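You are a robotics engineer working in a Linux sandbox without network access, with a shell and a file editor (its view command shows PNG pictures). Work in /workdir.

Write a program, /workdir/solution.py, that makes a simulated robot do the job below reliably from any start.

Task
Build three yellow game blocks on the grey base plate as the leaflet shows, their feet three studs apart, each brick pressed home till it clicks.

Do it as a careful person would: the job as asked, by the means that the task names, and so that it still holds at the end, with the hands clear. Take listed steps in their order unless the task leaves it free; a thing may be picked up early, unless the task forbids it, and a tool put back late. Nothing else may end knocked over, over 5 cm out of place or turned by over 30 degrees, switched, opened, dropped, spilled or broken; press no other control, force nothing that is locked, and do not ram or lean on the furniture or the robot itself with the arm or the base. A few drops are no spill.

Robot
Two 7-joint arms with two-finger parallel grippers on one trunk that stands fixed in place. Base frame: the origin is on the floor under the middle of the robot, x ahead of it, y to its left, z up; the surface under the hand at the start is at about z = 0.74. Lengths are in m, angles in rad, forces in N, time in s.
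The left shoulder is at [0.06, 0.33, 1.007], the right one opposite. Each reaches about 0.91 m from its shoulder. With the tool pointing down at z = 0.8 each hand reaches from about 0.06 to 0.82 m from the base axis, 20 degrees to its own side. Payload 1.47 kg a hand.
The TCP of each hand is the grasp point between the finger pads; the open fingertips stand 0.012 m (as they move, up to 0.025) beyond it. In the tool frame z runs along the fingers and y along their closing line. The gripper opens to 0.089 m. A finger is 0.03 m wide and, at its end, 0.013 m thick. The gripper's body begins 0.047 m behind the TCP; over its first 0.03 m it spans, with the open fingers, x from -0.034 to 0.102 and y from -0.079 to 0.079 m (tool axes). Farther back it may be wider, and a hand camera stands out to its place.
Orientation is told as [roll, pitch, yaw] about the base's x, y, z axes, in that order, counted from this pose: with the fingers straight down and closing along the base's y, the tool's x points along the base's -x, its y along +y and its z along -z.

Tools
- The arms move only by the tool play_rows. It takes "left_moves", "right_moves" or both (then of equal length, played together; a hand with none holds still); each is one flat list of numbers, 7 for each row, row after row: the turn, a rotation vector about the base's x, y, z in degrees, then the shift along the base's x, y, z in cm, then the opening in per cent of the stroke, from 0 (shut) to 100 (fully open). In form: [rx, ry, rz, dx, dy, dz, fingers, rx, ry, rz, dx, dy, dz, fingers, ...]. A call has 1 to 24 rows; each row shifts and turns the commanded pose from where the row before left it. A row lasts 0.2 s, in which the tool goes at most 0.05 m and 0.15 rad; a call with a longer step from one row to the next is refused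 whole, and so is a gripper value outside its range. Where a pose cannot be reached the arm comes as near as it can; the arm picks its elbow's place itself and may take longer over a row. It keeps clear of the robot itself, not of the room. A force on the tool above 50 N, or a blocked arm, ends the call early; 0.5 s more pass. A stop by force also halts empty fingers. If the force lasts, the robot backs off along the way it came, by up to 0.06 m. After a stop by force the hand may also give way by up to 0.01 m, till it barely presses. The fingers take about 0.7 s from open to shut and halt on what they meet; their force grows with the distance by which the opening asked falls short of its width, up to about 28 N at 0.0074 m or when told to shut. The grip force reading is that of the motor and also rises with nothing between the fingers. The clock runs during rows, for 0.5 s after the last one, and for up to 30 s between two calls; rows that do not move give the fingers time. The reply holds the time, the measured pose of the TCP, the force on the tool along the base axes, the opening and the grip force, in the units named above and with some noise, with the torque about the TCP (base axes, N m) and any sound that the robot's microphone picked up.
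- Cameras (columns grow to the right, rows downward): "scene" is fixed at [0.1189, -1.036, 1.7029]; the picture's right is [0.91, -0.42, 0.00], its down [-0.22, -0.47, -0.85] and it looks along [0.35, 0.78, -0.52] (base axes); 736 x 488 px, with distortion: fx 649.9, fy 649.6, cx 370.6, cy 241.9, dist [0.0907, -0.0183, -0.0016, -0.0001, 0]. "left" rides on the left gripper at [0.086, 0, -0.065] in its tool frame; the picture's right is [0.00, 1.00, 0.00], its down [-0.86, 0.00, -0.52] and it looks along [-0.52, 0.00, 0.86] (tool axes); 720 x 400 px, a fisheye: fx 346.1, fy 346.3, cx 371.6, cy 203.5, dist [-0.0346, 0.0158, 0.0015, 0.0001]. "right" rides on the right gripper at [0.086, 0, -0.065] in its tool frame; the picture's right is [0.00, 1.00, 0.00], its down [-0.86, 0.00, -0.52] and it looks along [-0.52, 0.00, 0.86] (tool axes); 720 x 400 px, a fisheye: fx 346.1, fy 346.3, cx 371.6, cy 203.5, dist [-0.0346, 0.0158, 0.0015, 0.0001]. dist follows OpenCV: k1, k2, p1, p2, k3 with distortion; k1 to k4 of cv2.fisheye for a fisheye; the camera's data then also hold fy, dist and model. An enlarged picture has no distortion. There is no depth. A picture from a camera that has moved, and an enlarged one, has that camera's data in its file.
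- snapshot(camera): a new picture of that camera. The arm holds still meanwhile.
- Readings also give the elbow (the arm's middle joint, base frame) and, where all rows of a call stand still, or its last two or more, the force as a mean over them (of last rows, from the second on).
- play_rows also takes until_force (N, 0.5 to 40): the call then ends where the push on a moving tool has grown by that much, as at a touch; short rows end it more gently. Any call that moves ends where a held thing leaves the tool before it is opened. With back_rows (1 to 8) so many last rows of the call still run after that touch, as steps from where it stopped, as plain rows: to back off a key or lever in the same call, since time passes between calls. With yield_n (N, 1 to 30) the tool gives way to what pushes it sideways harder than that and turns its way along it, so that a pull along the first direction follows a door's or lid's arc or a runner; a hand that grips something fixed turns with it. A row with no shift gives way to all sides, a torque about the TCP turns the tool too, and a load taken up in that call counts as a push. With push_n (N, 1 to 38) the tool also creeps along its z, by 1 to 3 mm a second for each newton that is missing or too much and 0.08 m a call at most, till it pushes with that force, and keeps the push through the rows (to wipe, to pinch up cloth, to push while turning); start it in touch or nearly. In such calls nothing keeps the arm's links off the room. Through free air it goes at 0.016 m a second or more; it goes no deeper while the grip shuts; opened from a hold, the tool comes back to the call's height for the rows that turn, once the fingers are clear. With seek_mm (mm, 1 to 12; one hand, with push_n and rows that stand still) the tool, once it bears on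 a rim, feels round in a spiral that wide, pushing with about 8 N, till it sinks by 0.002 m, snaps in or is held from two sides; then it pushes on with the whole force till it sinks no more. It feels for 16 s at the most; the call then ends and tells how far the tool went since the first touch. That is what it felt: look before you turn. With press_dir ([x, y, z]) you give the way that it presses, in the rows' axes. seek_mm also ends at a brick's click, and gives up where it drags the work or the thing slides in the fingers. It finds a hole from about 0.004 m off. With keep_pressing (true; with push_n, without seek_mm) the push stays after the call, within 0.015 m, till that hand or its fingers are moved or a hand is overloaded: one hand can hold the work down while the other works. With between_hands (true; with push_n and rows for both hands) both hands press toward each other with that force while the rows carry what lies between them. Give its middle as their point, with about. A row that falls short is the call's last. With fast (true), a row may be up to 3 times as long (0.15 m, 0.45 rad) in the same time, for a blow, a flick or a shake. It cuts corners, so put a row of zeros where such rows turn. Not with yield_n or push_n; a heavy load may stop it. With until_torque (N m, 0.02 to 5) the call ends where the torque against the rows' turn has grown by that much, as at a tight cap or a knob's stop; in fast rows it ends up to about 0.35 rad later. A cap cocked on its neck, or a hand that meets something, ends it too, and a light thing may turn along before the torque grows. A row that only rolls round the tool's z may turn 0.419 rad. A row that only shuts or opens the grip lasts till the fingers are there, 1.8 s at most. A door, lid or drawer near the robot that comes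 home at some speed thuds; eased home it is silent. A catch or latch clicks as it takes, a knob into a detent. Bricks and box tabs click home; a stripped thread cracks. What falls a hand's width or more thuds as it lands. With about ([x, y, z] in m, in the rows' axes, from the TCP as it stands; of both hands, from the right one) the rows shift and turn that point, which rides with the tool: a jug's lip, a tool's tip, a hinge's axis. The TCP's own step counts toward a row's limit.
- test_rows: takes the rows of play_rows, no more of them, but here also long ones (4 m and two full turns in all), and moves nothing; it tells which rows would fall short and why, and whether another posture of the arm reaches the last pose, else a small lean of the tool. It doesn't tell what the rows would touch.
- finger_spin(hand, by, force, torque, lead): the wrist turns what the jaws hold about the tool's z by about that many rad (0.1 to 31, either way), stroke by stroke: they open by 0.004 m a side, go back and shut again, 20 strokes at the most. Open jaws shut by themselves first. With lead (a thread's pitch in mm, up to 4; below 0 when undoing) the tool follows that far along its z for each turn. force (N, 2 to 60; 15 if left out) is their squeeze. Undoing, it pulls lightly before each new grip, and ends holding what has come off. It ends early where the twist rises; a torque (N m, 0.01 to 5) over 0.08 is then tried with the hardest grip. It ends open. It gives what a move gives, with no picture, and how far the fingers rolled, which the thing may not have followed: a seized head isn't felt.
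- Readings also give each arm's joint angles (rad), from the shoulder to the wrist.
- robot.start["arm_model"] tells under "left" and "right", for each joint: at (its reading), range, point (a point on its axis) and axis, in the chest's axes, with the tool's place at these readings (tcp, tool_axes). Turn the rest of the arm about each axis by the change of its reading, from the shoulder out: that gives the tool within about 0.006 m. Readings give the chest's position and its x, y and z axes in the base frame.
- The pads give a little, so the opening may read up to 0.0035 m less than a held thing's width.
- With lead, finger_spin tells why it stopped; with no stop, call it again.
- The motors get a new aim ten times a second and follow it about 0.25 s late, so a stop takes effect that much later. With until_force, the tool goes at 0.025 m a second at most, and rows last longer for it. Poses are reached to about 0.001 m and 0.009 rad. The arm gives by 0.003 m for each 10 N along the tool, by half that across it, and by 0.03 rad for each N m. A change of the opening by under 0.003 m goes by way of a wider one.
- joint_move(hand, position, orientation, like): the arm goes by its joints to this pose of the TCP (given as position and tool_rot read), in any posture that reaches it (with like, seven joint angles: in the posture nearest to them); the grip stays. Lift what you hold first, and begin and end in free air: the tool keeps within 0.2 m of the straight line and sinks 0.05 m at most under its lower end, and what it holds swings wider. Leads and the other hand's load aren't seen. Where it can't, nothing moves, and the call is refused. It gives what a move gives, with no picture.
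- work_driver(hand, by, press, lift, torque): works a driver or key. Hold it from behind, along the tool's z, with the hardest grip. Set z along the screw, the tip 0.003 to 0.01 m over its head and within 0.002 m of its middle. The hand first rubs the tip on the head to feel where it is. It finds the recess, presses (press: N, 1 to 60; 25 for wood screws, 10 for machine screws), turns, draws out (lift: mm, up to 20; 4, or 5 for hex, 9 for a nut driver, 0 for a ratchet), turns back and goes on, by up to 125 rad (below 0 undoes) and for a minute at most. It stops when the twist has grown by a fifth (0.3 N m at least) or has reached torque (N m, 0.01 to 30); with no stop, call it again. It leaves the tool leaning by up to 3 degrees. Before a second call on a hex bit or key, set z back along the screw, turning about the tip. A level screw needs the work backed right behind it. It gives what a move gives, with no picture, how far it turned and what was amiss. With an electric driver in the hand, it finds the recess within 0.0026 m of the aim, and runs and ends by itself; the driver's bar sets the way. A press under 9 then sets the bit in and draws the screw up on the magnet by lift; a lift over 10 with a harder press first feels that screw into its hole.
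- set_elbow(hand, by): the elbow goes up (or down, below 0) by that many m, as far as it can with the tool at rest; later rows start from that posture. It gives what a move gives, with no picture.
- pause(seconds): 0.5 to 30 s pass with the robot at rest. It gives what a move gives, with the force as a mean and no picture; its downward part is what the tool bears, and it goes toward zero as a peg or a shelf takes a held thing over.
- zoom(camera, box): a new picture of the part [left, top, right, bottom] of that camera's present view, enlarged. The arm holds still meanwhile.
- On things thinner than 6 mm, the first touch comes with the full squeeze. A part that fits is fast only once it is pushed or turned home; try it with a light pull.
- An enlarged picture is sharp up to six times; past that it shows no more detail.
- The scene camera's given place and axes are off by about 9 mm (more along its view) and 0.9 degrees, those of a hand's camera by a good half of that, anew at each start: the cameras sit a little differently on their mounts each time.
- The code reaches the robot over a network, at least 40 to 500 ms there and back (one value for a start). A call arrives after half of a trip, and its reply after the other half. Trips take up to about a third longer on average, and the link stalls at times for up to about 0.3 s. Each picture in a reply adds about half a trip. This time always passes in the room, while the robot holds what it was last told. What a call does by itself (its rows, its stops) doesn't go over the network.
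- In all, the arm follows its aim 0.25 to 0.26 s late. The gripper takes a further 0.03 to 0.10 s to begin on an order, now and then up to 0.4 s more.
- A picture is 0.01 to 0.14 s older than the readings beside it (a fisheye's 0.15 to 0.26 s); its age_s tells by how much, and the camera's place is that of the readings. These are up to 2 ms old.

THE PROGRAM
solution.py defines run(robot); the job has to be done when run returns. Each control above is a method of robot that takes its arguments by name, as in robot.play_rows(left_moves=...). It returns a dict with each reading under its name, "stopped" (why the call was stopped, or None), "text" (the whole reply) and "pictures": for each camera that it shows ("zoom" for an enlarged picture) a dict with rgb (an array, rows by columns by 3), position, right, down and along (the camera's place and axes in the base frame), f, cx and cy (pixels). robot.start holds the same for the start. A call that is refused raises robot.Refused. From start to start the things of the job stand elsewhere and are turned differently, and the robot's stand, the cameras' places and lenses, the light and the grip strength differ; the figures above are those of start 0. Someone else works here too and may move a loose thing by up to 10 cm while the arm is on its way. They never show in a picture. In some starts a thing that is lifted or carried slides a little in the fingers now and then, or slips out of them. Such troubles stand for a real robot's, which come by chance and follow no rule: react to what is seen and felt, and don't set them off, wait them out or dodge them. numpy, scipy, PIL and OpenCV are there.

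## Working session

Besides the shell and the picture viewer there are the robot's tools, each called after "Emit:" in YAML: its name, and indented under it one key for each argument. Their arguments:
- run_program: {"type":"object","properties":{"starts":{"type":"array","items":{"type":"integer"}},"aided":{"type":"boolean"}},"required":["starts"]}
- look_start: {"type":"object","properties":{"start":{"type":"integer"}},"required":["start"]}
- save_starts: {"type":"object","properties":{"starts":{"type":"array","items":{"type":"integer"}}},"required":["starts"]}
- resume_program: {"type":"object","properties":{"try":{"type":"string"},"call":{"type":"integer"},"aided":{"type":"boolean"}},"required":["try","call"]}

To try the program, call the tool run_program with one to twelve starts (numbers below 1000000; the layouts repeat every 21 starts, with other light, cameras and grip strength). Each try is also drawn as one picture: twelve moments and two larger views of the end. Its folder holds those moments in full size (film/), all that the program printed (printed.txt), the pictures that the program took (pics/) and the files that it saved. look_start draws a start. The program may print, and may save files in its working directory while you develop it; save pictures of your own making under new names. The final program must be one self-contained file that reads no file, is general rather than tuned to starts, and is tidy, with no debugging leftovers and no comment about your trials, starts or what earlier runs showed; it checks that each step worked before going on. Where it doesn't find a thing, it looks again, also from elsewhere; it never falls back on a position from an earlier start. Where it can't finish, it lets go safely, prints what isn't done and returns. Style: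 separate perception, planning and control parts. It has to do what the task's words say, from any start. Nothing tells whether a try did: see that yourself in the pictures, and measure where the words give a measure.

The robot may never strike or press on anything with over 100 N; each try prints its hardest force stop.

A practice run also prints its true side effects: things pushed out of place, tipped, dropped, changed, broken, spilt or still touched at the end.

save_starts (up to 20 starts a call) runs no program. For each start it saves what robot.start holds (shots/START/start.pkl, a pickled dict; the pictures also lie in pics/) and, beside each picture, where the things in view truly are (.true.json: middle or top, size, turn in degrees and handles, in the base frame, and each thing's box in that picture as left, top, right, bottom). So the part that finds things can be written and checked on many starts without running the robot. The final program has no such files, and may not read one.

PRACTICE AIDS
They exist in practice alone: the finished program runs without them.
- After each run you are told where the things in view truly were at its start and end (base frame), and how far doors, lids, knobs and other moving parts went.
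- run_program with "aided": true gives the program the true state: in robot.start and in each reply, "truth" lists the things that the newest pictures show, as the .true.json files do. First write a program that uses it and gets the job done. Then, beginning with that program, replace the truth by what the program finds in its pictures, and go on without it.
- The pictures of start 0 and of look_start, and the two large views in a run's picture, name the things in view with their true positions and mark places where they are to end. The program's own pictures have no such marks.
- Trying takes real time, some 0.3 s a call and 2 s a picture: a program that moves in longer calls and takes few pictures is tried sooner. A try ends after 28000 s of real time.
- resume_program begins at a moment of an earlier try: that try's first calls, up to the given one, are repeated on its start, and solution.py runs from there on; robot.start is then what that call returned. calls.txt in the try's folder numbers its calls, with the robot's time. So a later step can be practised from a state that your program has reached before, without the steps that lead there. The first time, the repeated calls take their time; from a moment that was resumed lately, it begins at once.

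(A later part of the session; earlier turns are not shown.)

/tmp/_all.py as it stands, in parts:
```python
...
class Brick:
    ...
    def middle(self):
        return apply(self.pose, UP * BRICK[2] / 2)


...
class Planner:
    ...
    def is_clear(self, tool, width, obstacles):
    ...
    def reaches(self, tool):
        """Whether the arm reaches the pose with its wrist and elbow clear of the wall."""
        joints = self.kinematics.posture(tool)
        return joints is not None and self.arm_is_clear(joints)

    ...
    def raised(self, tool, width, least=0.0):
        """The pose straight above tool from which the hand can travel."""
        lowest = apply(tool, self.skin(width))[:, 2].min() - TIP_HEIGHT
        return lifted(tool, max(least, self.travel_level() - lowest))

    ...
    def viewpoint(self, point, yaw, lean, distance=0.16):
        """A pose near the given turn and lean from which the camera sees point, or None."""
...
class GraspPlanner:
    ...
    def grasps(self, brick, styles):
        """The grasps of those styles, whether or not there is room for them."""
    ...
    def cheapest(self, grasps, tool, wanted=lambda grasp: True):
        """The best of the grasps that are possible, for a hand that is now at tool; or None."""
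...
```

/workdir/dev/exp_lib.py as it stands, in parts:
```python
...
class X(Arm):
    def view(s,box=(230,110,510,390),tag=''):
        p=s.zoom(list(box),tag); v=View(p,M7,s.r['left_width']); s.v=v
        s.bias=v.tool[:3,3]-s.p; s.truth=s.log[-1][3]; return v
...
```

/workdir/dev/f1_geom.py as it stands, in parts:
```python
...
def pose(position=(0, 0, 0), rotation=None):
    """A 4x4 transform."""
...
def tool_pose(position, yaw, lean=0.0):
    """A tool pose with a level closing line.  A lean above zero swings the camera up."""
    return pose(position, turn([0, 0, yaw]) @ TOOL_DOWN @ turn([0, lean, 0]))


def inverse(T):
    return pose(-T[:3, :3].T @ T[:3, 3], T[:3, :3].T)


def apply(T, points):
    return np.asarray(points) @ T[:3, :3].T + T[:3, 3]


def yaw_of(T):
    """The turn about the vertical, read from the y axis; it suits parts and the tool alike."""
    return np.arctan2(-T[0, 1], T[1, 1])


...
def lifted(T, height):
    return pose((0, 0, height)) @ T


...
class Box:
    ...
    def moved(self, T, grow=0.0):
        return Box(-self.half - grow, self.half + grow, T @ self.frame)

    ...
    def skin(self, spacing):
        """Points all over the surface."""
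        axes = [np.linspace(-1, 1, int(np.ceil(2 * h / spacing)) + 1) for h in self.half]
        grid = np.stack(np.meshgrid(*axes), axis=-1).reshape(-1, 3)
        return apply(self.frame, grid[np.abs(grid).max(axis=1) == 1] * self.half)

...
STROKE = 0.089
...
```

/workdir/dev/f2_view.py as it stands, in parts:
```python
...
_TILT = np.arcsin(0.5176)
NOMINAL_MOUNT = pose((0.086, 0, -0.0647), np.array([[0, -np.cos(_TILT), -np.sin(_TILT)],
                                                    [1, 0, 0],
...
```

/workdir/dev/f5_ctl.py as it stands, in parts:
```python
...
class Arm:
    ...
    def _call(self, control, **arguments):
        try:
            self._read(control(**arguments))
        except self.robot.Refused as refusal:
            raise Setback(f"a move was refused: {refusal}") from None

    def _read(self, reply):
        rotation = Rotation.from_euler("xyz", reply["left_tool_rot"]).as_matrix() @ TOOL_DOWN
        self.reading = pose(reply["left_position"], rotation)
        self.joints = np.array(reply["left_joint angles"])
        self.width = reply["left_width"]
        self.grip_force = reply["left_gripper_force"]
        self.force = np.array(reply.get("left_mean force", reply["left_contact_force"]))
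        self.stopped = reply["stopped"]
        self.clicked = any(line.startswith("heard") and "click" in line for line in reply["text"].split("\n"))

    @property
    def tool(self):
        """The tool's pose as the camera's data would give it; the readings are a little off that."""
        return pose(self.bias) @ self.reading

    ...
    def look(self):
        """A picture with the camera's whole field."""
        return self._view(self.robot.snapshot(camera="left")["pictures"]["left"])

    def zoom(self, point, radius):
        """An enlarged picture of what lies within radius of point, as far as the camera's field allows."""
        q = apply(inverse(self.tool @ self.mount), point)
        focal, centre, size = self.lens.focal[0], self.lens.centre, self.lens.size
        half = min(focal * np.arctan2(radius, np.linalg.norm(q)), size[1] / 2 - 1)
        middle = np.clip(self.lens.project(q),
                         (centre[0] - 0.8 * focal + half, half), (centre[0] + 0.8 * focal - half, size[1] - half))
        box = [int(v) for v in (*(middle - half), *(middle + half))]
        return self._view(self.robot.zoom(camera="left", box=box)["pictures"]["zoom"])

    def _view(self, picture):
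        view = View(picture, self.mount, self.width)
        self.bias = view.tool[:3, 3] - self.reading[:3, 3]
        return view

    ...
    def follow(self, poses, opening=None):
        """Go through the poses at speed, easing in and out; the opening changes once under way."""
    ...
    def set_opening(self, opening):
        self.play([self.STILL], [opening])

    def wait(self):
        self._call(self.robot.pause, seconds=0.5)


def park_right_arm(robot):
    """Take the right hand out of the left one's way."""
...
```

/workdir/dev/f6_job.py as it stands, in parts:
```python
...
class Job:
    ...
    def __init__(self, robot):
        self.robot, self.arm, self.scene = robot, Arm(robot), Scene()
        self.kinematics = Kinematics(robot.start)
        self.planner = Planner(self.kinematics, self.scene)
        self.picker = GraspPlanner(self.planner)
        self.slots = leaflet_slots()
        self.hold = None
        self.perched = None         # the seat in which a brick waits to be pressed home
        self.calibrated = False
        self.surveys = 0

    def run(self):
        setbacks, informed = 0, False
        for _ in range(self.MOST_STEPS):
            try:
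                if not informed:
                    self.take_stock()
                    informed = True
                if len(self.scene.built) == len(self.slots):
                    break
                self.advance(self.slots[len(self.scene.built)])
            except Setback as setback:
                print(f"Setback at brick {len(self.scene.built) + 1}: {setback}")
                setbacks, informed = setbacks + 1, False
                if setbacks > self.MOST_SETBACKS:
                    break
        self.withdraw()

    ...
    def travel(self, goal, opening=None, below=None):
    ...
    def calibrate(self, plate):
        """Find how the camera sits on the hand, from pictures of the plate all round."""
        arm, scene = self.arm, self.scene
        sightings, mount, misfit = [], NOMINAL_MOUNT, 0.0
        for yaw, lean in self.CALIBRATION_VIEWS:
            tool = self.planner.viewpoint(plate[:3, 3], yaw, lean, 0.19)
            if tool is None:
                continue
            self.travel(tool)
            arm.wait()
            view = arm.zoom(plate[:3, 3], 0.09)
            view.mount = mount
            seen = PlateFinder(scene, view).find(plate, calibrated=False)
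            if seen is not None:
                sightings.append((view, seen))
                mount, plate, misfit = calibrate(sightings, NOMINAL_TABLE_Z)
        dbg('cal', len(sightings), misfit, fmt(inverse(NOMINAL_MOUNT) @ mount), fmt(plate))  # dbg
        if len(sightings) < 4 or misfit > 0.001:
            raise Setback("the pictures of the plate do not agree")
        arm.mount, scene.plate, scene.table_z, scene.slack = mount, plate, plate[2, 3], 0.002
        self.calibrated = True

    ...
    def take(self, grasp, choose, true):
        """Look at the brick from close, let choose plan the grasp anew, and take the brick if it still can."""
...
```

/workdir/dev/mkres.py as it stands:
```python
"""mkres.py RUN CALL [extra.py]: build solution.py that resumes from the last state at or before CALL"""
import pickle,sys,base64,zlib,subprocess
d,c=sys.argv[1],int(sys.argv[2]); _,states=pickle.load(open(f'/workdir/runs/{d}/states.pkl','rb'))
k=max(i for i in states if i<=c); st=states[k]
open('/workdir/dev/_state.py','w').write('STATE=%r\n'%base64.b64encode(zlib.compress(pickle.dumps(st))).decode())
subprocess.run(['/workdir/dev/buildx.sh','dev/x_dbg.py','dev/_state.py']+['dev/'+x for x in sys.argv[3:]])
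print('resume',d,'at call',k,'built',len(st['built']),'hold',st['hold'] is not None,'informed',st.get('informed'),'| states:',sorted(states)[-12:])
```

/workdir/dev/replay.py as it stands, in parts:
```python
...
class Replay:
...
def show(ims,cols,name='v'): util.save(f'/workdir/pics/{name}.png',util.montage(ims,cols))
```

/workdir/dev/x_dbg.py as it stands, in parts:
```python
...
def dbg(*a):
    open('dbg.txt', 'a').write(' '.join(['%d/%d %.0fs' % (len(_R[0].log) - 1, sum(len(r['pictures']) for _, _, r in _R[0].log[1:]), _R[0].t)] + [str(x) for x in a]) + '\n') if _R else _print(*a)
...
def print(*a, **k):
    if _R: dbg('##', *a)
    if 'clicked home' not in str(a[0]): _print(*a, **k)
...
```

```bash
cd /workdir/dev && python - <<'EOF'
p='/workdir/dev/f1_geom.py'; s=open(p).read()
p='/workdir/dev/f2_view.py'; s=open(p).read()
s=s.replace("pose((0.086, 0, -0.0647)","pose((0.0863, 0, -0.0647)")
open(p,'w').write(s)
p='/workdir/dev/f5_ctl.py'; s=open(p).read()
s=s.replace('''        return self._view(self.robot.snapshot''','''        self.wait()
        return self._view(self.robot.snapshot''')
s=s.replace('''        q = apply(inverse(self.tool @ self.mount), point)
''','''        self.wait()
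        q = apply(inverse(self.tool @ self.mount), point)
''')
s=s.replace("        self.bias = view.tool[:3, 3] - self.reading[:3, 3]\n","        self.bias = self.bias + 0.3 * (view.tool - self.tool)[:3, 3]\n")
s=s.replace('''    def wait(self):
        self._call(self.robot.pause, seconds=0.5)''','''    def wait(self):
        """Let the arm come to rest, if it has moved."""
        if not self.at_rest:
            self._call(self.robot.pause, seconds=0.5)
            self.at_rest = True''')
s=s.replace('''        self.stopped = reply["stopped"]
''','''        self.stopped = reply["stopped"]
        self.at_rest = False
''')
open(p,'w').write(s)
p='/workdir/dev/f6_job.py'; s=open(p).read()
s=s.replace("            arm.wait()\n            view = arm.zoom(plate","            view = arm.zoom(plate")
s=s.replace("setbacks, informed = 0, False","setbacks = 0").replace("if not informed:","if not self.informed:").replace("                    informed = True","                    self.informed = True").replace("setbacks, informed = setbacks + 1, False","setbacks, self.informed = setbacks + 1, False")
s=s.replace("        self.calibrated = False\n","        self.calibrated = False\n        self.informed = False       # whether the scene is up to date\n")
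open(p,'w').write(s)
EOF
cat > x_drop.py <<'EOF'
def SCRIPT(job):
    arm,sc,pl,pk=job.arm,job.scene,job.planner,job.picker; rng=np.random.default_rng(1)
    P=sc.plate
    cases=[((0,0.003),0.014,0,0.5),((-0.03,0.0),0.02,0,1.4),((0.06,0.034),0.012,0,0.2),('free',0.014,-30,0),('free',0.07,-35,0),((0.05,-0.01),0.03,-35,0.8),('free',0.10,-20,0)]
    for where,h,lean,yaw in cases:
        style=[(0,0.3,np.radians(45),0.)] if lean else pk.BUILDING
        def choose(bricks): return pk.cheapest((g for b in bricks if b.sure and b not in done for g in pk.grasps(b,style)),arm.tool)
        done=[]
        g=choose(sc.loose)
        if g is None: print('none'); continue
        job.take(g,choose,False)
        if job.hold is None: print('not taken'); continue
        if where=='free': p=g.brick.middle.copy(); p[2]=sc.table_z+h; y=yaw_of(arm.tool)
        else: p=apply(P,(*where,0)); p[2]=sc.table_z+0.0145+h; y=yaw_of(P)+np.pi/2+yaw
        for dy in (0,np.pi,1,-1,2,-2):
            T=tool_pose(p,y+dy,np.radians(lean)); low=apply(T,pl.skin(0.032))[:,2].min(); T=lifted(T,p[2]-low); T[:2,3]+=p[:2]-(T@job.hold.pose)[:2,3]
            if pl.reaches(T) and pl.is_clear(T,0.05,[]): break
        job.travel(pl.raised(T,0.032),below=T); arm.follow([arm.tool,T]); arm.set_opening(0.05); job.hold=None
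        dbg('dropped',where,p*1000)
        for yw,ln in ((-90,0),(-180,-15),(-270,0)):
            V=pl.viewpoint(np.array([*p[:2],sc.table_z+0.01]),np.radians(yw),np.radians(ln),0.17)
            if V is None: continue
            job.travel(V,STROKE); arm.zoom(np.array([*p[:2],sc.table_z+0.01]),0.075); dbg('view',[(t['centre'],t.get('yaw'),t.get('size')) for t in job.robot.truth if 'brick' in t['name'] and np.hypot(*(np.array(t['centre'])-p)[:2])<0.06])
EOF
python mkres.py 026_start3 248 x_drop.py
```

```text
resume 026_start3 at call 248 built 6 hold False informed True | states: [255, 291, 299, 306, 317, 325, 334, 373, 381, 388, 401, 410]
```

Emit:
resume_program:
  try: "026_start3"
  call: 248
  aided: true

```text
start 3: the program ran to its end; ended at 740 s after 151 calls; force stops 0; side effects: none; picture: runs/027_start3/film.png
truly, at the start (base frame, m): grey base plate middle [0.566, 0.284, 0.742], turned 94.0 degrees; yellow two-by-four brick middle [0.49, 0.278, 0.746], turned -40.0 degrees; yellow two-by-four brick middle [0.739, 0.324, 0.746], turned -161.0 degrees; yellow two-by-four brick middle [0.627, 0.343, 0.746], turned 109.0 degrees; yellow two-by-four brick middle [0.743, 0.502, 0.746], turned 169.0 degrees; yellow two-by-four brick middle [0.691, 0.345, 0.746], turned -123.0 degrees; yellow two-by-four brick middle [0.598, 0.158, 0.746], turned -44.0 degrees; yellow two-by-four brick middle [0.553, 0.472, 0.746], turned -107.0 degrees; yellow two-by-four brick middle [0.737, 0.248, 0.746], turned 127.0 degrees; yellow two-by-four brick middle [0.564, 0.419, 0.746], turned -110.0 degrees; yellow two-by-four brick middle [0.654, 0.255, 0.746], turned 109.0 degrees; yellow two-by-four brick middle [0.763, 0.439, 0.746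], turned -64.0 degrees; yellow two-by-four brick middle [0.667, 0.152, 0.746], turned 8.0 degrees; yellow two-by-four brick middle [0.797, 0.511, 0.746], turned 38.0 degrees; yellow two-by-four brick middle [0.616, 0.457, 0.746], turned 140.0 degrees; yellow two-by-four brick middle [0.794, 0.293, 0.746], turned -10.0 degrees
truly, at the end (base frame, m): grey base plate middle [0.555, 0.288, 0.742], turned 91.0 degrees; yellow two-by-four brick middle [0.492, 0.375, 0.746], turned -36.0 degrees; yellow two-by-four brick middle [0.564, 0.254, 0.751], turned -11.0 degrees; yellow two-by-four brick middle [0.546, 0.344, 0.75], turned 91.0 degrees; yellow two-by-four brick middle [0.723, 0.41, 0.746], turned -10.0 degrees; yellow two-by-four brick middle [0.565, 0.339, 0.751], turned 94.0 degrees; yellow two-by-four brick middle [0.546, 0.28, 0.751], turned 17.0 degrees; yellow two-by-four brick middle [0.57, 0.288, 0.753], turned 111.0 degrees; yellow two-by-four brick middle [0.523, 0.334, 0.748], turned -82.0 degrees; yellow two-by-four brick middle [0.576, 0.226, 0.751], turned -88.0 degrees; yellow two-by-four brick middle [0.548, 0.232, 0.749], turned 91.0 degrees; yellow two-by-four brick middle [0.617, 0.391, 0.746], turned -67.0 degrees; yellow two-by-four brick middle [0.586, 0.291, 0.748], turned -72.0 degrees; yellow two-by-four brick middle [0.797, 0.511, 0.746], turned 38.0 degrees; yellow two-by-four brick middle [0.538, 0.39, 0.748], turned 31.0 degrees; yellow two-by-four brick middle [0.794, 0.293, 0.746], turned -10.0 degrees
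not taken
```

```bash
cd /workdir/dev; cat ../runs/027_start3/dbg.txt | tr -s ' ' | cut -c1-200 | grep -v view | head -30; cat > _a.py <<'EOF'
from replay import *
rb=Replay('027_start3'); idx=[int(l.split('/')[1].split()[0]) for l in open('/workdir/runs/027_start3/dbg.txt') if ' view ' in l]
print(idx)
show([cv2.resize(cv2.imread(rb.files[i-1])[...,::-1],(300,300),interpolation=cv2.INTER_AREA) for i in idx],6)
EOF
python _a.py
```

```text
0/0 424s take False [553.24 473. 739.58][-0. 0. 73.55] held [-0. -0. 27.07][-90. 0.] 0.041800000000000004
8/2 436s gripped q 0.67 0.0315 24.0 [ 0.12 -0.04 -0.42][-0.09 -0.19 -0.07]
13/2 450s dropped (0, 0.003) [560.45 282.74 768.08]
24/5 471s take False [739.98 323.43 739.58][-0. 0. 16.24] held [ 0. 0. 27.07][90. 0.] 0.041800000000000004
32/7 484s gripped q 0.71 0.0316 23.9 [-0.11 0.24 -0.28][ 0.18 0.07 -0.41]
37/7 497s dropped (-0.03, 0.0) [565.14 252.96 774.08]
48/10 516s take False [736.91 245.74 739.58][ 0. -0. 128.27] held [-0. 0. 27.07][-90. -0.] 0.041800000000000004
56/12 530s gripped q 0.70 0.0315 24.0 [ 0.13 -0.36 -0.56][-0.06 -0.16 -0.23]
59/12 539s dropped (0.06, 0.034) [526.12 340.9 766.08]
72/15 564s take False [491.31 374.72 739.58][ 0. 0. 144.21] held [-13.92 -0. 29.19][90. -0.] 0.041800000000000004
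75/16 572s ## not taken
75/16 572s take False [617.11 456.48 739.58][ -0. -0. 139.35] held [-13.92 0. 29.19][90. 0.] 0.041800000000000004
83/18 586s gripped q 0.91 0.0317 24.0 [-0.06 -0.14 0.23][-0.12 -0.19 -0.12]
88/18 601s dropped free [617.11 456.48 809.58]
101/21 630s take False [763.79 437.27 739.58][ 0. -0. 115.66] held [-13.92 -0. 29.19][90. -0.] 0.041800000000000004
109/23 646s gripped q 0.86 0.0317 24.0 [-0.08 0.39 -0.57][-0.1 -0.11 0.05]
112/23 654s dropped (0.05, -0.01) [570.61 333.4 784.08]
123/26 674s take False [744.35 501.25 739.58][ 0. -0. 168.54] held [-13.92 -0. 29.19][90. -0.] 0.041800000000000004
133/28 696s gripped q 0.88 0.0315 23.9 [-0.03 0.39 -1.17][-0.06 -0.09 -0.2 ]
138/28 711s dropped free [744.35 501.25 839.58]
[3, 4, 5, 8, 9, 10, 13, 14, 15, 19, 20, 21, 24, 25, 26, 29, 30, 31]
```

```bash
cd /workdir; ls; ls dev; wc -l dev/f[0-9]*.py; cat dev/f1_geom.py
```

```text
dev
pics
runs
shots
solution.py
start0
_a.py
_state.py
_x.py
buildx.sh
cal.pkl
cal7.pkl
calls.py
ctl0.py
exp_lib.py
f1_geom.py
f2_view.py
f3a_room.py
f3b_find.py
f3c_plate.py
f3d_scene.py
f4a_kin.py
f4b_plan.py
f4c_pick.py
f5_ctl.py
f6_job.py
fake.py
harness.py
lib.py
mk.sh
mkres.py
p_geom.py
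p_view.py
replay.py
t2.py
t_cal.py
t_cal2.py
t_held.py
t_plan.py
util.py
x_arm.py
x_dbg.py
x_drop.py
x_survey.py
  216 dev/f1_geom.py
  269 dev/f2_view.py
   79 dev/f3a_room.py
  105 dev/f3b_find.py
   93 dev/f3c_plate.py
   55 dev/f3d_scene.py
   92 dev/f4a_kin.py
  159 dev/f4b_plan.py
  116 dev/f4c_pick.py
  143 dev/f5_ctl.py
  401 dev/f6_job.py
 1728 total
"""Build three game blocks from yellow 2x4 bricks on the grey base plate, as the leaflet shows.

The left arm does the work, guided by its hand camera.  The file has five parts: geometry,
perception, planning, control and the job itself.  Lengths are in m and angles in rad.
"""
import itertools
from dataclasses import dataclass

import cv2
import numpy as np
from scipy.optimize import least_squares
from scipy.spatial.transform import Rotation

# ============================================================================================
# Geometry
# ============================================================================================

PITCH = 0.008
STUD_RADIUS = 0.00234
STUD_HEIGHT = 0.0017
BRICK = np.array([0.0318, 0.0158, 0.0096])
PLATE = np.array([0.1598, 0.0478, 0.0032])
NOMINAL_TABLE_Z = 0.74

TOOL_DOWN = np.diag([-1.0, 1.0, -1.0])
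UP = np.array([0.0, 0.0, 1.0])


def pose(position=(0, 0, 0), rotation=None):
    """A 4x4 transform."""
    T = np.eye(4)
    T[:3, 3] = position
    if rotation is not None:
        T[:3, :3] = rotation
    return T


def turn(rotvec):
    return cv2.Rodrigues(np.asarray(rotvec, float))[0]


def rotvec_of(R):
    return Rotation.from_matrix(R[:3, :3]).as_rotvec()


def flat_pose(x, y, z, yaw):
    return pose((x, y, z), turn([0, 0, yaw]))


def small_pose(v):
    """The transform of a shift v[:3] and a rotation vector v[3:]."""
    return pose(v[:3], turn(v[3:]))


def tool_pose(position, yaw, lean=0.0):
    """A tool pose with a level closing line.  A lean above zero swings the camera up."""
    return pose(position, turn([0, 0, yaw]) @ TOOL_DOWN @ turn([0, lean, 0]))


def inverse(T):
    return pose(-T[:3, :3].T @ T[:3, 3], T[:3, :3].T)


def apply(T, points):
    return np.asarray(points) @ T[:3, :3].T + T[:3, 3]


def yaw_of(T):
    """The turn about the vertical, read from the y axis; it suits parts and the tool alike."""
    return np.arctan2(-T[0, 1], T[1, 1])


def wrap(angle, period=2 * np.pi):
    return (angle + period / 2) % period - period / 2


def lifted(T, height):
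    return pose((0, 0, height)) @ T


def step_between(A, B):
    """The shift and the rotation vector, in the base's axes, that lead from pose A to pose B."""
    return np.concatenate([B[:3, 3] - A[:3, 3], rotvec_of(B[:3, :3] @ A[:3, :3].T)])


def pose_step(shift):
    """A step that only shifts."""
    return np.concatenate([shift, np.zeros(3)])


def flat_error(wanted, actual):
    """Where actual is in the frame of wanted: x, y, z and yaw."""
    error = inverse(wanted) @ actual
    return np.array([*error[:3, 3], yaw_of(error)])


def unit(v):
    return v / np.linalg.norm(v)


def apart(A, B):
    return np.linalg.norm(A[:3, 3] - B[:3, 3])


class Box:
    """A cuboid given by two opposite corners in a frame."""

    SIGNS = np.array(list(itertools.product((-1, 1), repeat=3)))

    def __init__(self, low, high, frame=None):
        low, high = np.asarray(low, float), np.asarray(high, float)
        self.half = np.abs(high - low) / 2
        self.frame = (np.eye(4) if frame is None else frame) @ pose((low + high) / 2)

    @property
    def centre(self):
        return self.frame[:3, 3]

    def moved(self, T, grow=0.0):
        return Box(-self.half - grow, self.half + grow, T @ self.frame)

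    def corners(self):
        return apply(self.frame, self.SIGNS * self.half)

    def skin(self, spacing):
        """Points all over the surface."""
        axes = [np.linspace(-1, 1, int(np.ceil(2 * h / spacing)) + 1) for h in self.half]
        grid = np.stack(np.meshgrid(*axes), axis=-1).reshape(-1, 3)
        return apply(self.frame, grid[np.abs(grid).max(axis=1) == 1] * self.half)

    def distance(self, points):
        """Signed distance of points from the surface."""
        q = np.abs(apply(inverse(self.frame), points)) - self.half
        return np.linalg.norm(np.maximum(q, 0), axis=-1) + np.minimum(q.max(axis=-1), 0)

    def hides(self, eye, points):
        """Which points lie behind the box as seen from eye."""
        back = inverse(self.frame)
        origin = apply(back, eye)
        ray = apply(back, points) - origin
        ray = np.where(np.abs(ray) < 1e-9, 1e-9, ray)
        a, b = (-self.half - origin) / ray, (self.half - origin) / ray
        enter, leave = np.minimum(a, b).max(axis=-1), np.maximum(a, b).min(axis=-1)
        return (enter < leave) & (enter < 1) & (leave > 0)


class Shape:
    """A studded part, origin in the middle of its underside, with points on its edges.

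    Each point has the edge's tangent, the normals of the two faces that meet there, and a kind.
    """

    EDGE, FOOT, STUD = range(3)

    def __init__(self, size, columns, rows, spacing, per_stud):
        self.size = size
        parts = []
        centre, half = UP * size[2] / 2, size / 2
        for axis in range(3):
            i, j = (axis + 1) % 3, (axis + 2) % 3
            count = max(1, int(size[axis] / spacing))
            for si, sj in itertools.product((-1, 1), repeat=2):
                tangent, n1, n2 = np.eye(3)[axis], si * np.eye(3)[i], sj * np.eye(3)[j]
                kind = self.FOOT if (n1 + n2)[2] < 0 else self.EDGE
                for s in ((np.arange(count) + 0.5) / count - 0.5) * (size[axis] - 0.001):
                    parts.append((centre + (n1 + n2) * half + s * tangent, tangent, n1, n2, kind))
        for c, r, k in itertools.product(range(columns), range(rows), range(per_stud)):
            stud = np.array([(c - (columns - 1) / 2) * PITCH, (r - (rows - 1) / 2) * PITCH, size[2] + STUD_HEIGHT])
            out = turn(UP * (k + 0.5) * 2 * np.pi / per_stud)[:, 0]
            parts.append((stud + STUD_RADIUS * out, np.cross(UP, out), UP, UP, self.STUD))
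        self.points, self.tangents, self.normal1, self.normal2, self.kinds = map(np.array, zip(*parts))

    def box(self, T, grow=0.0, studs=False):
        x, y, z = self.size
        return Box((-x / 2 - grow, -y / 2 - grow, -grow),
                   (x / 2 + grow, y / 2 + grow, z + grow + studs * STUD_HEIGHT), T)


BRICK_SHAPE = Shape(BRICK, 4, 2, 0.001, 20)
PLATE_SHAPE = Shape(PLATE, 20, 6, 0.002, 12)
ONE_BRICK = [(BRICK_SHAPE, np.eye(4))]

STROKE = 0.089
PAD_HALF_WIDTH = 0.016
TIP_HEIGHT = 0.0025         # of the fingertips over the underside of the brick that they hold
CAMERA_BOX = Box((0.072, -0.015, -0.064), (0.113, 0.015, -0.101))
BODY_BOXES = [Box((-0.030, -0.054, -0.047), (0.030, 0.054, -0.090)),
              Box((-0.039, -0.056, -0.090), (0.039, 0.056, -0.186)),
              Box((-0.008, -0.088, -0.044), (0.008, 0.088, -0.090)),
              Box((-0.059, -0.019, -0.082), (-0.030, 0.019, -0.121)),
              CAMERA_BOX]


def fingertip_reach(width):
    """How far the fingertips stand beyond the TCP at an opening; they swing on links."""
    return 0.055 * np.sqrt(1 - ((width - 0.018) / 0.11) ** 2) - 0.030


def finger_boxes(width):
    """Pads, fingers and their links in the tool frame."""
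    gap, tip = width / 2, fingertip_reach(width)
    tiers = ((0.0065, tip, tip - 0.010), (0.0135, tip - 0.010, tip - 0.040), (0.034, tip - 0.040, -0.05))
    return [Box((-PAD_HALF_WIDTH, side * gap, low), (PAD_HALF_WIDTH, side * (gap + thick), high))
            for thick, low, high in tiers for side in (-1, 1)]


def leaflet_slots():
    """The places of the 15 bricks on the plate, in the order of the leaflet's steps.

    A block is a foot of two bricks side by side and a tower of three over the foot's seam.
    The middle block stands across the plate, the outer two along it.
    """
    blocks = [flat_pose(-7 * PITCH, 0, PLATE[2], 0), flat_pose(0, 0, PLATE[2], np.pi / 2),
              flat_pose(7 * PITCH, 0, PLATE[2], 0)]
    steps = [(0, PITCH, 0), (0, -PITCH, 0), *((0, 0, layer * BRICK[2]) for layer in (1, 2, 3))]
    return [block @ pose(step) for step in steps for block in blocks]
```

View /workdir/pics/v.png

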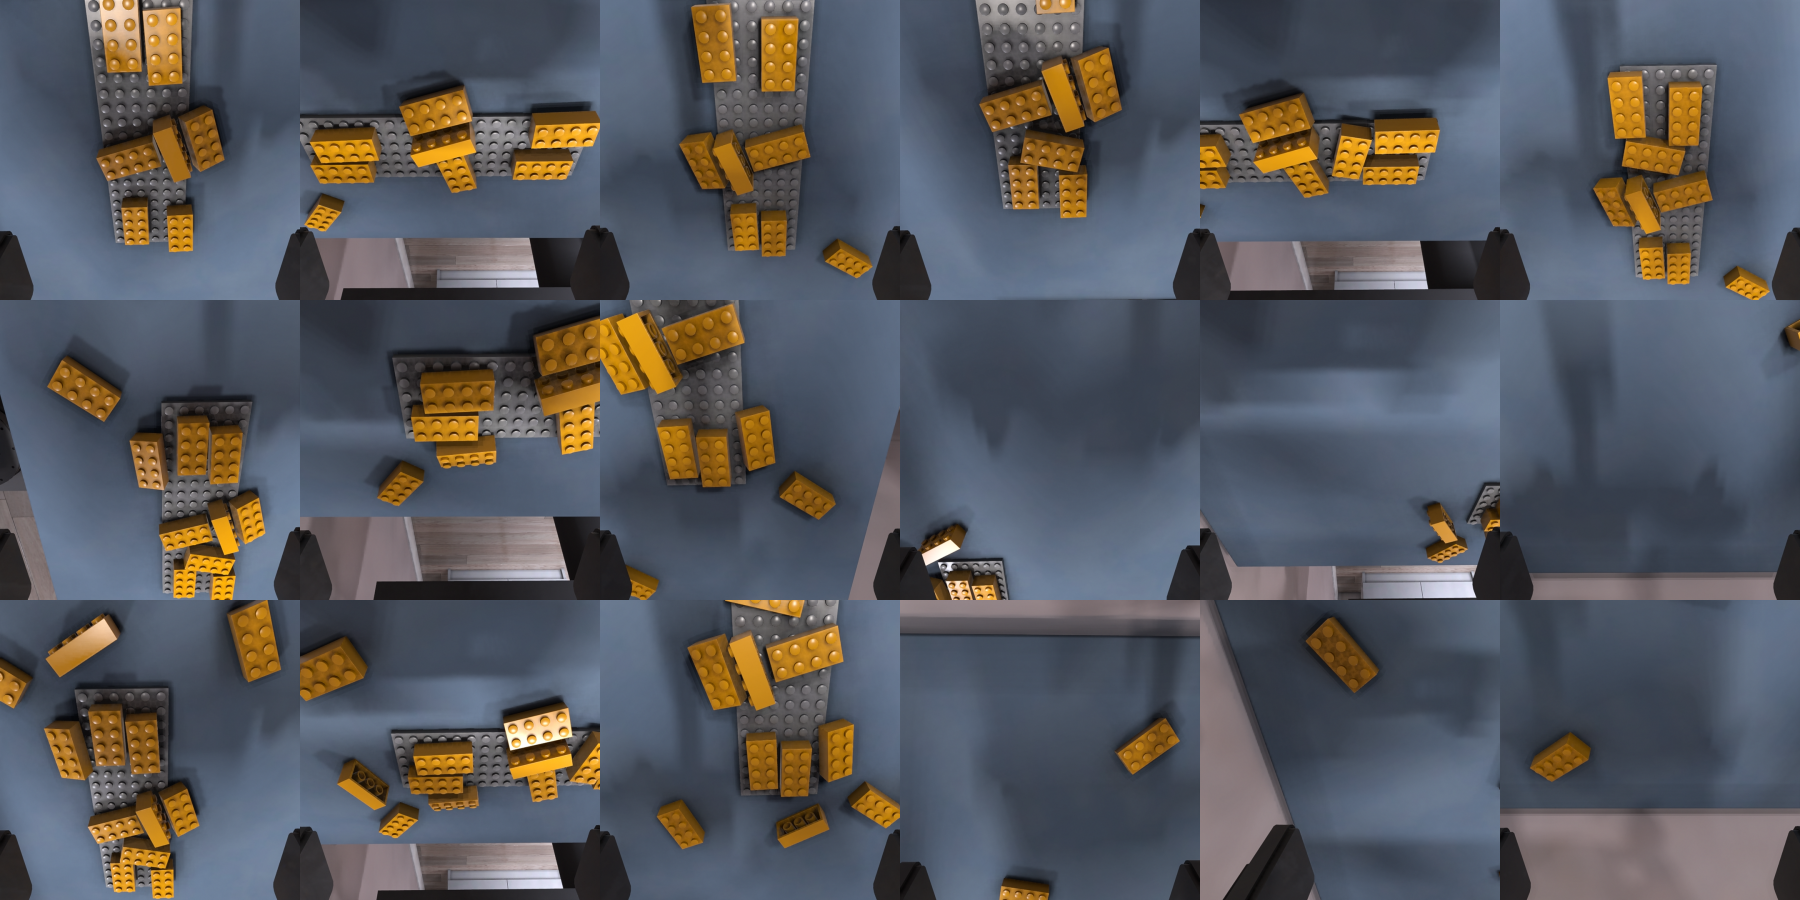

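```bash
cd /workdir; cat dev/f2_view.py dev/f3a_room.py
```

```text
# ============================================================================================
# Perception: pictures, and fitting the edges of known parts to them
# ============================================================================================

_TILT = np.arcsin(0.5176)
NOMINAL_MOUNT = pose((0.0863, 0, -0.0647), np.array([[0, -np.cos(_TILT), -np.sin(_TILT)],
                                                    [1, 0, 0],
                                                    [0, -np.sin(_TILT), np.cos(_TILT)]]))


class Lens:
    """A pinhole or fisheye projection."""

    def __init__(self, picture):
        self.focal = np.array([picture["f"], picture.get("fy", picture["f"])])
        self.centre = np.array([picture["cx"], picture["cy"]])
        self.size = np.array(picture["rgb"].shape[1::-1])
        self.fisheye = np.array(picture["dist"]) if picture.get("model") == "fisheye" else None

    def project(self, q):
        """Pixels of points in the camera's frame."""
        if self.fisheye is None:
            xy = q[..., :2] / np.maximum(q[..., 2:], 1e-4)
        else:
            r = np.hypot(q[..., :1], q[..., 1:2]) + 1e-12
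            theta = np.arctan2(r, q[..., 2:])
            xy = q[..., :2] * (theta * np.polyval([*self.fisheye[::-1], 1], theta ** 2) / r)
        return xy * self.focal + self.centre

    def covers(self, uv, margin=2):
        ok = (uv > margin).all(axis=-1) & (uv < self.size - 1 - margin).all(axis=-1)
        if self.fisheye is not None:
            ok &= np.linalg.norm((uv - self.centre) / self.focal, axis=-1) < 0.95
        return ok


def sample(image, uv):
    """Bilinear values of image at the pixels uv (any shape)."""
    flat = np.asarray(uv, np.float32).reshape(-1, 2)
    table = np.zeros((len(flat) // 1024 + 1, 1024, 2), np.float32)
    table.reshape(-1, 2)[:len(flat)] = np.clip(flat, -10, 1e4)
    out = cv2.remap(image, table, None, cv2.INTER_LINEAR, borderMode=cv2.BORDER_REPLICATE)
    return out.reshape(-1, *image.shape[2:])[:len(flat)].reshape(*uv.shape[:-1], *image.shape[2:])


class View:
    """A picture of the hand camera, with the tool's pose and opening when it was taken."""

    def __init__(self, picture, mount, width):
        axes = np.array([picture["right"], picture["down"], picture["along"]]).T
        u, _, vt = np.linalg.svd(axes)
        self.tool = pose(picture["position"], u @ vt) @ inverse(NOMINAL_MOUNT)
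        self.mount = mount
        self.lens = Lens(picture)
        self.fingers = [box.moved(self.tool) for box in finger_boxes(width)]
        self.rgb = cv2.GaussianBlur(np.asarray(picture["rgb"], np.float32), (0, 0), 0.8)
        self.log = np.log(self.rgb + 12)
        self._orientation = {}

    @property
    def camera(self):
        return self.tool @ self.mount

    @property
    def eye(self):
        return self.camera[:3, 3]

    def project(self, points):
        return self.lens.project(apply(inverse(self.camera), points))

    def scale(self, point):
        """Pixels for each metre at point."""
        return self.lens.focal[0] / np.linalg.norm(point - self.eye)

    def orientation(self, blur):
        """The local direction of edges as (cos, sin) of twice the angle, whatever their contrast."""
        if not self._orientation:
            gx = cv2.Sobel(self.log, cv2.CV_32F, 1, 0, scale=1 / 8)
            gy = cv2.Sobel(self.log, cv2.CV_32F, 0, 1, scale=1 / 8)
            xx, yy, xy = (cv2.transform(p, np.ones((1, 3))) for p in (gx * gx, gy * gy, gx * gy))
            self._orientation[0] = np.dstack([xx - yy, 2 * xy]) / (xx + yy + 0.03 ** 2)[..., None]
        if blur not in self._orientation:
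            self._orientation[blur] = cv2.GaussianBlur(self._orientation[0], (0, 0), blur)
        return self._orientation[blur]

    def shows(self, points, boxes=(), margin=2):
        """Which points are in the picture and hidden neither by the fingers nor by the boxes."""
        ok = self.lens.covers(self.project(points), margin)
        for box in (*self.fingers, *boxes):
            ok &= ~box.hides(self.eye, points)
        return ok

    def silhouettes(self, boxes):
        """An image that is 1 where one of the boxes is and 0 elsewhere."""
        mask = np.zeros(self.rgb.shape[:2], np.uint8)
        for box in boxes:
            q = apply(inverse(self.camera), box.corners() if self.lens.fisheye is None else box.skin(0.02))
            uv = self.lens.project(q[q[:, 2] > 0.005])
            if len(uv) > 2:
                outline = cv2.convexHull(np.round(np.clip(uv, -5000, 5000) * 16).astype(np.int32))
                cv2.fillConvexPoly(mask, outline, 1, shift=4)
        return mask.astype(np.float32)

    def unroll(self, image, points, hidden):
        """The values of image where the points are, and whether they can be seen there."""
        uv = self.project(points)
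        return sample(image, uv), self.lens.covers(uv) & (sample(hidden, uv) < 0.01)

    def hidden(self, boxes=(), slack=0.001):
        """An image of what the fingers and the boxes cover, all grown by slack."""
        return self.silhouettes([box.moved(np.eye(4), slack) for box in (*self.fingers, *boxes)])


class Raster:
    """A grid of square cells over the table; rows run along x and columns along y."""

    def __init__(self, low, high, step):
        self.step = step
        self.x, self.y = (np.arange(a, b, step, dtype=np.float32) for a, b in zip(low, high))
        self.xy = np.stack(np.meshgrid(self.x, self.y, indexing="ij"), axis=-1)

    def part(self, window):
        cells = self.xy[window]
        return Raster(cells[0, 0], cells[-1, -1] + self.step / 2, self.step)

    def at(self, z):
        return np.dstack([self.xy, np.full(self.xy.shape[:2], z, np.float32)])

    def pixels(self, xy):
        return (xy - (self.x[0], self.y[0]))[..., ::-1] / self.step

    def rectangle(self, size, yaw, reach):
        """A kernel that is 1 inside a turned rectangle and 0 outside, with a soft rim."""
        cells = np.arange(-int(reach / self.step), int(reach / self.step) + 1) * self.step
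        local = np.stack(np.meshgrid(cells, cells, indexing="ij"), axis=-1) @ turn(UP * yaw)[:2, :2]
        depth = (np.asarray(size[:2]) / 2 - np.abs(local)).min(axis=-1)
        return np.clip(depth / self.step + 0.5, 0, 1).astype(np.float32)


class Outline:
    """The edge points of some parts that a view should show, in the frame of their owner.

    parts is a list of (shape, pose in the owner's frame); boxes are other things in the way.
    An edge that rests on something is left out, for its shadow misplaces it.
    """

    def __init__(self, view, owner, parts, boxes=(), resting=True):
        solids = [shape.box(owner @ T, grow=-0.0001) for shape, T in parts]
        points, tangents, kinds, part_of = [], [], [], []
        for k, (shape, T) in enumerate(parts):
            world = owner @ T
            sight = apply(inverse(world), view.eye) - shape.points
            sight /= np.linalg.norm(sight, axis=1, keepdims=True)
            ok = np.maximum((sight * shape.normal1).sum(1), (sight * shape.normal2).sum(1)) > 0.15
            if resting:
                ok &= shape.kinds != Shape.FOOT
            higher = [s.box(owner @ t, grow=0.0003, studs=True) for s, t in parts if t[2, 3] > T[2, 3] + 0.001]
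            ok[ok] = view.shows(apply(world, shape.points[ok]), [*solids, *higher, *boxes], margin=6)
            points.append(apply(T, shape.points[ok]))
            tangents.append(shape.tangents[ok] @ T[:3, :3].T)
            kinds.append(shape.kinds[ok])
            part_of.append(np.full(ok.sum(), k))
        self.view = view
        self.points, self.tangents = np.concatenate(points), np.concatenate(tangents)
        self.on_stud, self.part_of = np.concatenate(kinds) == Shape.STUD, np.concatenate(part_of)

    def __len__(self):
        return len(self.points)

    def pixels(self, owner):
        """The points' pixels and the edges' normals there."""
        uv = self.view.project(apply(owner, self.points))
        along = self.view.project(apply(owner, self.points + 1e-4 * self.tangents)) - uv
        along /= np.linalg.norm(along, axis=1, keepdims=True) + 1e-12
        return uv, along[:, ::-1] * (1, -1)

    @staticmethod
    def doubled(n):
        return np.stack([n[:, 0] ** 2 - n[:, 1] ** 2, 2 * n[:, 0] * n[:, 1]], axis=1)

    def agreement(self, owner, blur=0.7):
        """Per point, how well the picture's edge direction agrees with the model's (-1 to 1)."""
        uv, n = self.pixels(owner)
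        return (sample(self.view.orientation(blur), uv) * self.doubled(n)).sum(axis=1)

    def quality(self, owner, which=slice(None)):
        """The mean agreement; few points count for less."""
        values = self.agreement(owner)[which]
        return values.sum() / (len(values) + 10)

    def scores(self, owner, candidates, blur, limit=400):
        """The mean agreement for many poses near owner."""
        pick = np.random.default_rng(0).permutation(len(self))[:limit]
        doubled = self.doubled(self.pixels(owner)[1][pick])
        seen = inverse(self.view.camera) @ candidates
        q = self.points[pick] @ seen[:, :3, :3].transpose(0, 2, 1) + seen[:, None, :3, 3]
        found = sample(self.view.orientation(blur), self.view.lens.project(q))
        return (found * doubled).sum(axis=(1, 2)) / (len(pick) + 1)

    def match(self, owner, reach):
        """Find the picture's edge across each point, within reach pixels."""
        uv, n = self.pixels(owner)
        steps = np.arange(-reach - 1.5, reach + 1.6, 0.5)
        line = uv[:, None] + steps[None, :, None] * n[:, None]
        along = (n[:, ::-1] * (1, -1))[:, None]
        profile = sum(sample(self.view.log, line + s * along) for s in (-1, 0, 1)) / 3
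        slope = np.linalg.norm(profile[:, 2:] - profile[:, :-2], axis=2)
        left, mid, right = slope[:, :-2], slope[:, 1:-1], slope[:, 2:]
        steps = steps[2:-2]
        merit = ((mid >= left) & (mid > right)) * mid / (mid + 0.05) * np.exp(-(steps / reach) ** 2)
        best = (np.arange(len(uv)), merit.argmax(axis=1))
        bend = np.minimum(left[best] - 2 * mid[best] + right[best], -1e-9)
        offset = steps[best[1]] + 0.25 * np.clip((left[best] - right[best]) / bend, -1, 1)
        self.normals, self.found = n, uv + offset[:, None] * n
        self.weights = (merit[best] > 0) * mid[best] ** 2 / (mid[best] ** 2 + 0.03 ** 2)

    def errors(self, owner):
        return ((self.view.project(apply(owner, self.points)) - self.found) * self.normals).sum(axis=1)


def fit_edges(outlines, place, spread, reaches=(5, 3, 2, 2)):
    """Fit parameters, a priori zero with the given spread, so that outlines lie on the pictures' edges.

    place(parameters, outline) gives the pose of an outline's owner.
    """
    spread = np.asarray(spread, float)
    x = np.zeros(len(spread))

    def errors(v):
        return np.concatenate([o.errors(place(v, o)) for o in outlines])

    for reach in reaches:
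        for o in outlines:
            o.match(place(x, o), reach)
        weights = np.concatenate([o.weights for o in outlines])
        e = errors(x)
        J = np.stack([(errors(x + d) - e) / 1e-5 for d in 1e-5 * np.eye(len(x))], axis=1) * spread
        step = np.zeros(len(x))
        for _ in range(6):
            w = 0.25 * weights / (1 + ((e + J @ step) / (0.3 * reach)) ** 2)
            step = -np.linalg.solve(J.T @ (J * w[:, None]) + np.eye(len(x)), J.T @ (w * e) + x / spread)
        x = x + step * spread
    return x


ON_THE_TABLE = (0.003, 0.003, 1e-6, 1e-6, 1e-6, 0.05)
ANYHOW = (0.003, 0.003, 0.003, 0.05, 0.05, 0.05)


def fit_pose(outlines, owner, spread, reaches=(5, 3, 2, 2)):
    """Refine the pose of the outlines' owner; spread limits its shifts and turns in its own frame."""
    return owner @ small_pose(fit_edges(outlines, lambda x, _: owner @ small_pose(x), spread, reaches))


def best_shift(outline, owner, reach, step, yaws, blur):
    """The best of a grid of shifts and turns of owner in its own plane."""
    grid = np.arange(-reach, reach + step / 2, step)
    shifts = np.array([(x, y, 0) for x in grid for y in grid])
    best, best_score = owner, -np.inf
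    for yaw in yaws:
        turned = owner @ flat_pose(0, 0, 0, yaw)
        candidates = np.repeat(turned[None], len(shifts), axis=0)
        candidates[:, :3, 3] = apply(owner, shifts)
        scores = outline.scores(turned, candidates, blur)
        if scores.max() > best_score:
            best, best_score = candidates[scores.argmax()], scores.max()
    return best


# ============================================================================================
# Perception: the work area, the plate and the bricks
# ============================================================================================

@dataclass
class Border:
    """A straight border of the work area; inward is its unit normal in the table's plane."""
    point: np.ndarray
    inward: np.ndarray

    def depth(self, points):
        return (np.asarray(points)[..., :2] - self.point) @ self.inward


@dataclass
class Room:
    """The work area lies between the wall, the table's front edge, the leaflet and a parts board."""
    wall: Border
    front: Border
    leaflet: Border
    board: Border

    def depth(self, points):
        return np.min([b.depth(points) for b in (self.wall, self.front, self.leaflet, self.board)], axis=0)

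    def raster(self, step, rim=0.0):
        low = (self.front.point[0] - rim, self.board.point[1] - rim)
        return Raster(low, (self.leaflet.point[0] + 0.03 + rim, self.wall.point[1] + rim), step)


class BorderFinder:
    """Finds the straight lines at which the blue table top ends."""

    def __init__(self, views, table_z):
        self.raster = Raster((0.15, -0.3), (1.15, 0.85), 0.002)
        middle = (np.abs(self.raster.xy - (0.62, 0.25)) < (0.12, 0.18)).all(axis=-1)
        self.tops = []
        for view in views:
            colour = np.dstack([view.log[..., 2] - view.log[..., 0], 0.15 * view.log[..., 1]])
            values, seen = view.unroll(colour, self.raster.at(table_z), view.hidden(slack=0.005))
            if (seen & middle).sum() > 500:
                likeness = values[..., 0] - np.abs(values[..., 1] - np.median(values[seen & middle, 1]))
                self.tops.append(np.where(seen, likeness, np.nan).astype(np.float32))

    def border(self, inward, across, along, askew):
        """The line across which the table's colour begins over most of the stretch along, or None."""
        inward = np.array(inward, float)
        sideways, middle = np.abs(inward[::-1]), np.mean(along)
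        offsets = np.arange(*across, 0.002)[:, None, None] * np.abs(inward) + middle * sideways
        stretch = np.arange(along[0] - middle, along[1] - middle, 0.005)[None, :, None]
        best, best_rise = None, 0.06
        for angle in np.linspace(-askew, askew, 21) if self.tops else ():
            R = turn(UP * angle)[:2, :2]
            line, normal = offsets + stretch * (R @ sideways), R @ inward
            rises = np.concatenate([sum(np.sign(d) * sample(top, self.raster.pixels(line + d * normal)) / 2
                                        for d in (-0.006, -0.002, 0.002, 0.006)) for top in self.tops], axis=1)
            count = np.isfinite(rises).sum(axis=1)
            rise = np.sort(rises, axis=1)[np.arange(len(rises)), count // 4]
            rise = np.where(count > stretch.size // 4, rise, 0)
            if rise.max() > best_rise:
                best, best_rise = Border(offsets[rise.argmax(), 0], normal), rise.max()
        return best

    def corner(self):
        """The wall's side of the table and its front edge, or None."""
        wall = self.border((0, -1), (0.35, 0.8), (0.48, 0.82), 0.06)
        front = wall and self.border((1, 0), (0.2, 0.6), wall.point[1] - np.array([0.45, 0.02]), 0.06)
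        return front and (wall, front)

    def room(self):
        corner = self.corner()
        if corner is None:
            return None
        left, near = corner[0].point[1], corner[1].point[0]
        leaflet = self.border((-1, 0), (near + 0.25, near + 0.6), (left - 0.38, left - 0.06), 0.2)
        board = self.border((0, 1), (left - 0.58, left - 0.3), (near + 0.09, near + 0.35), 0.06)
        return leaflet and board and Room(*corner, leaflet, board)
```

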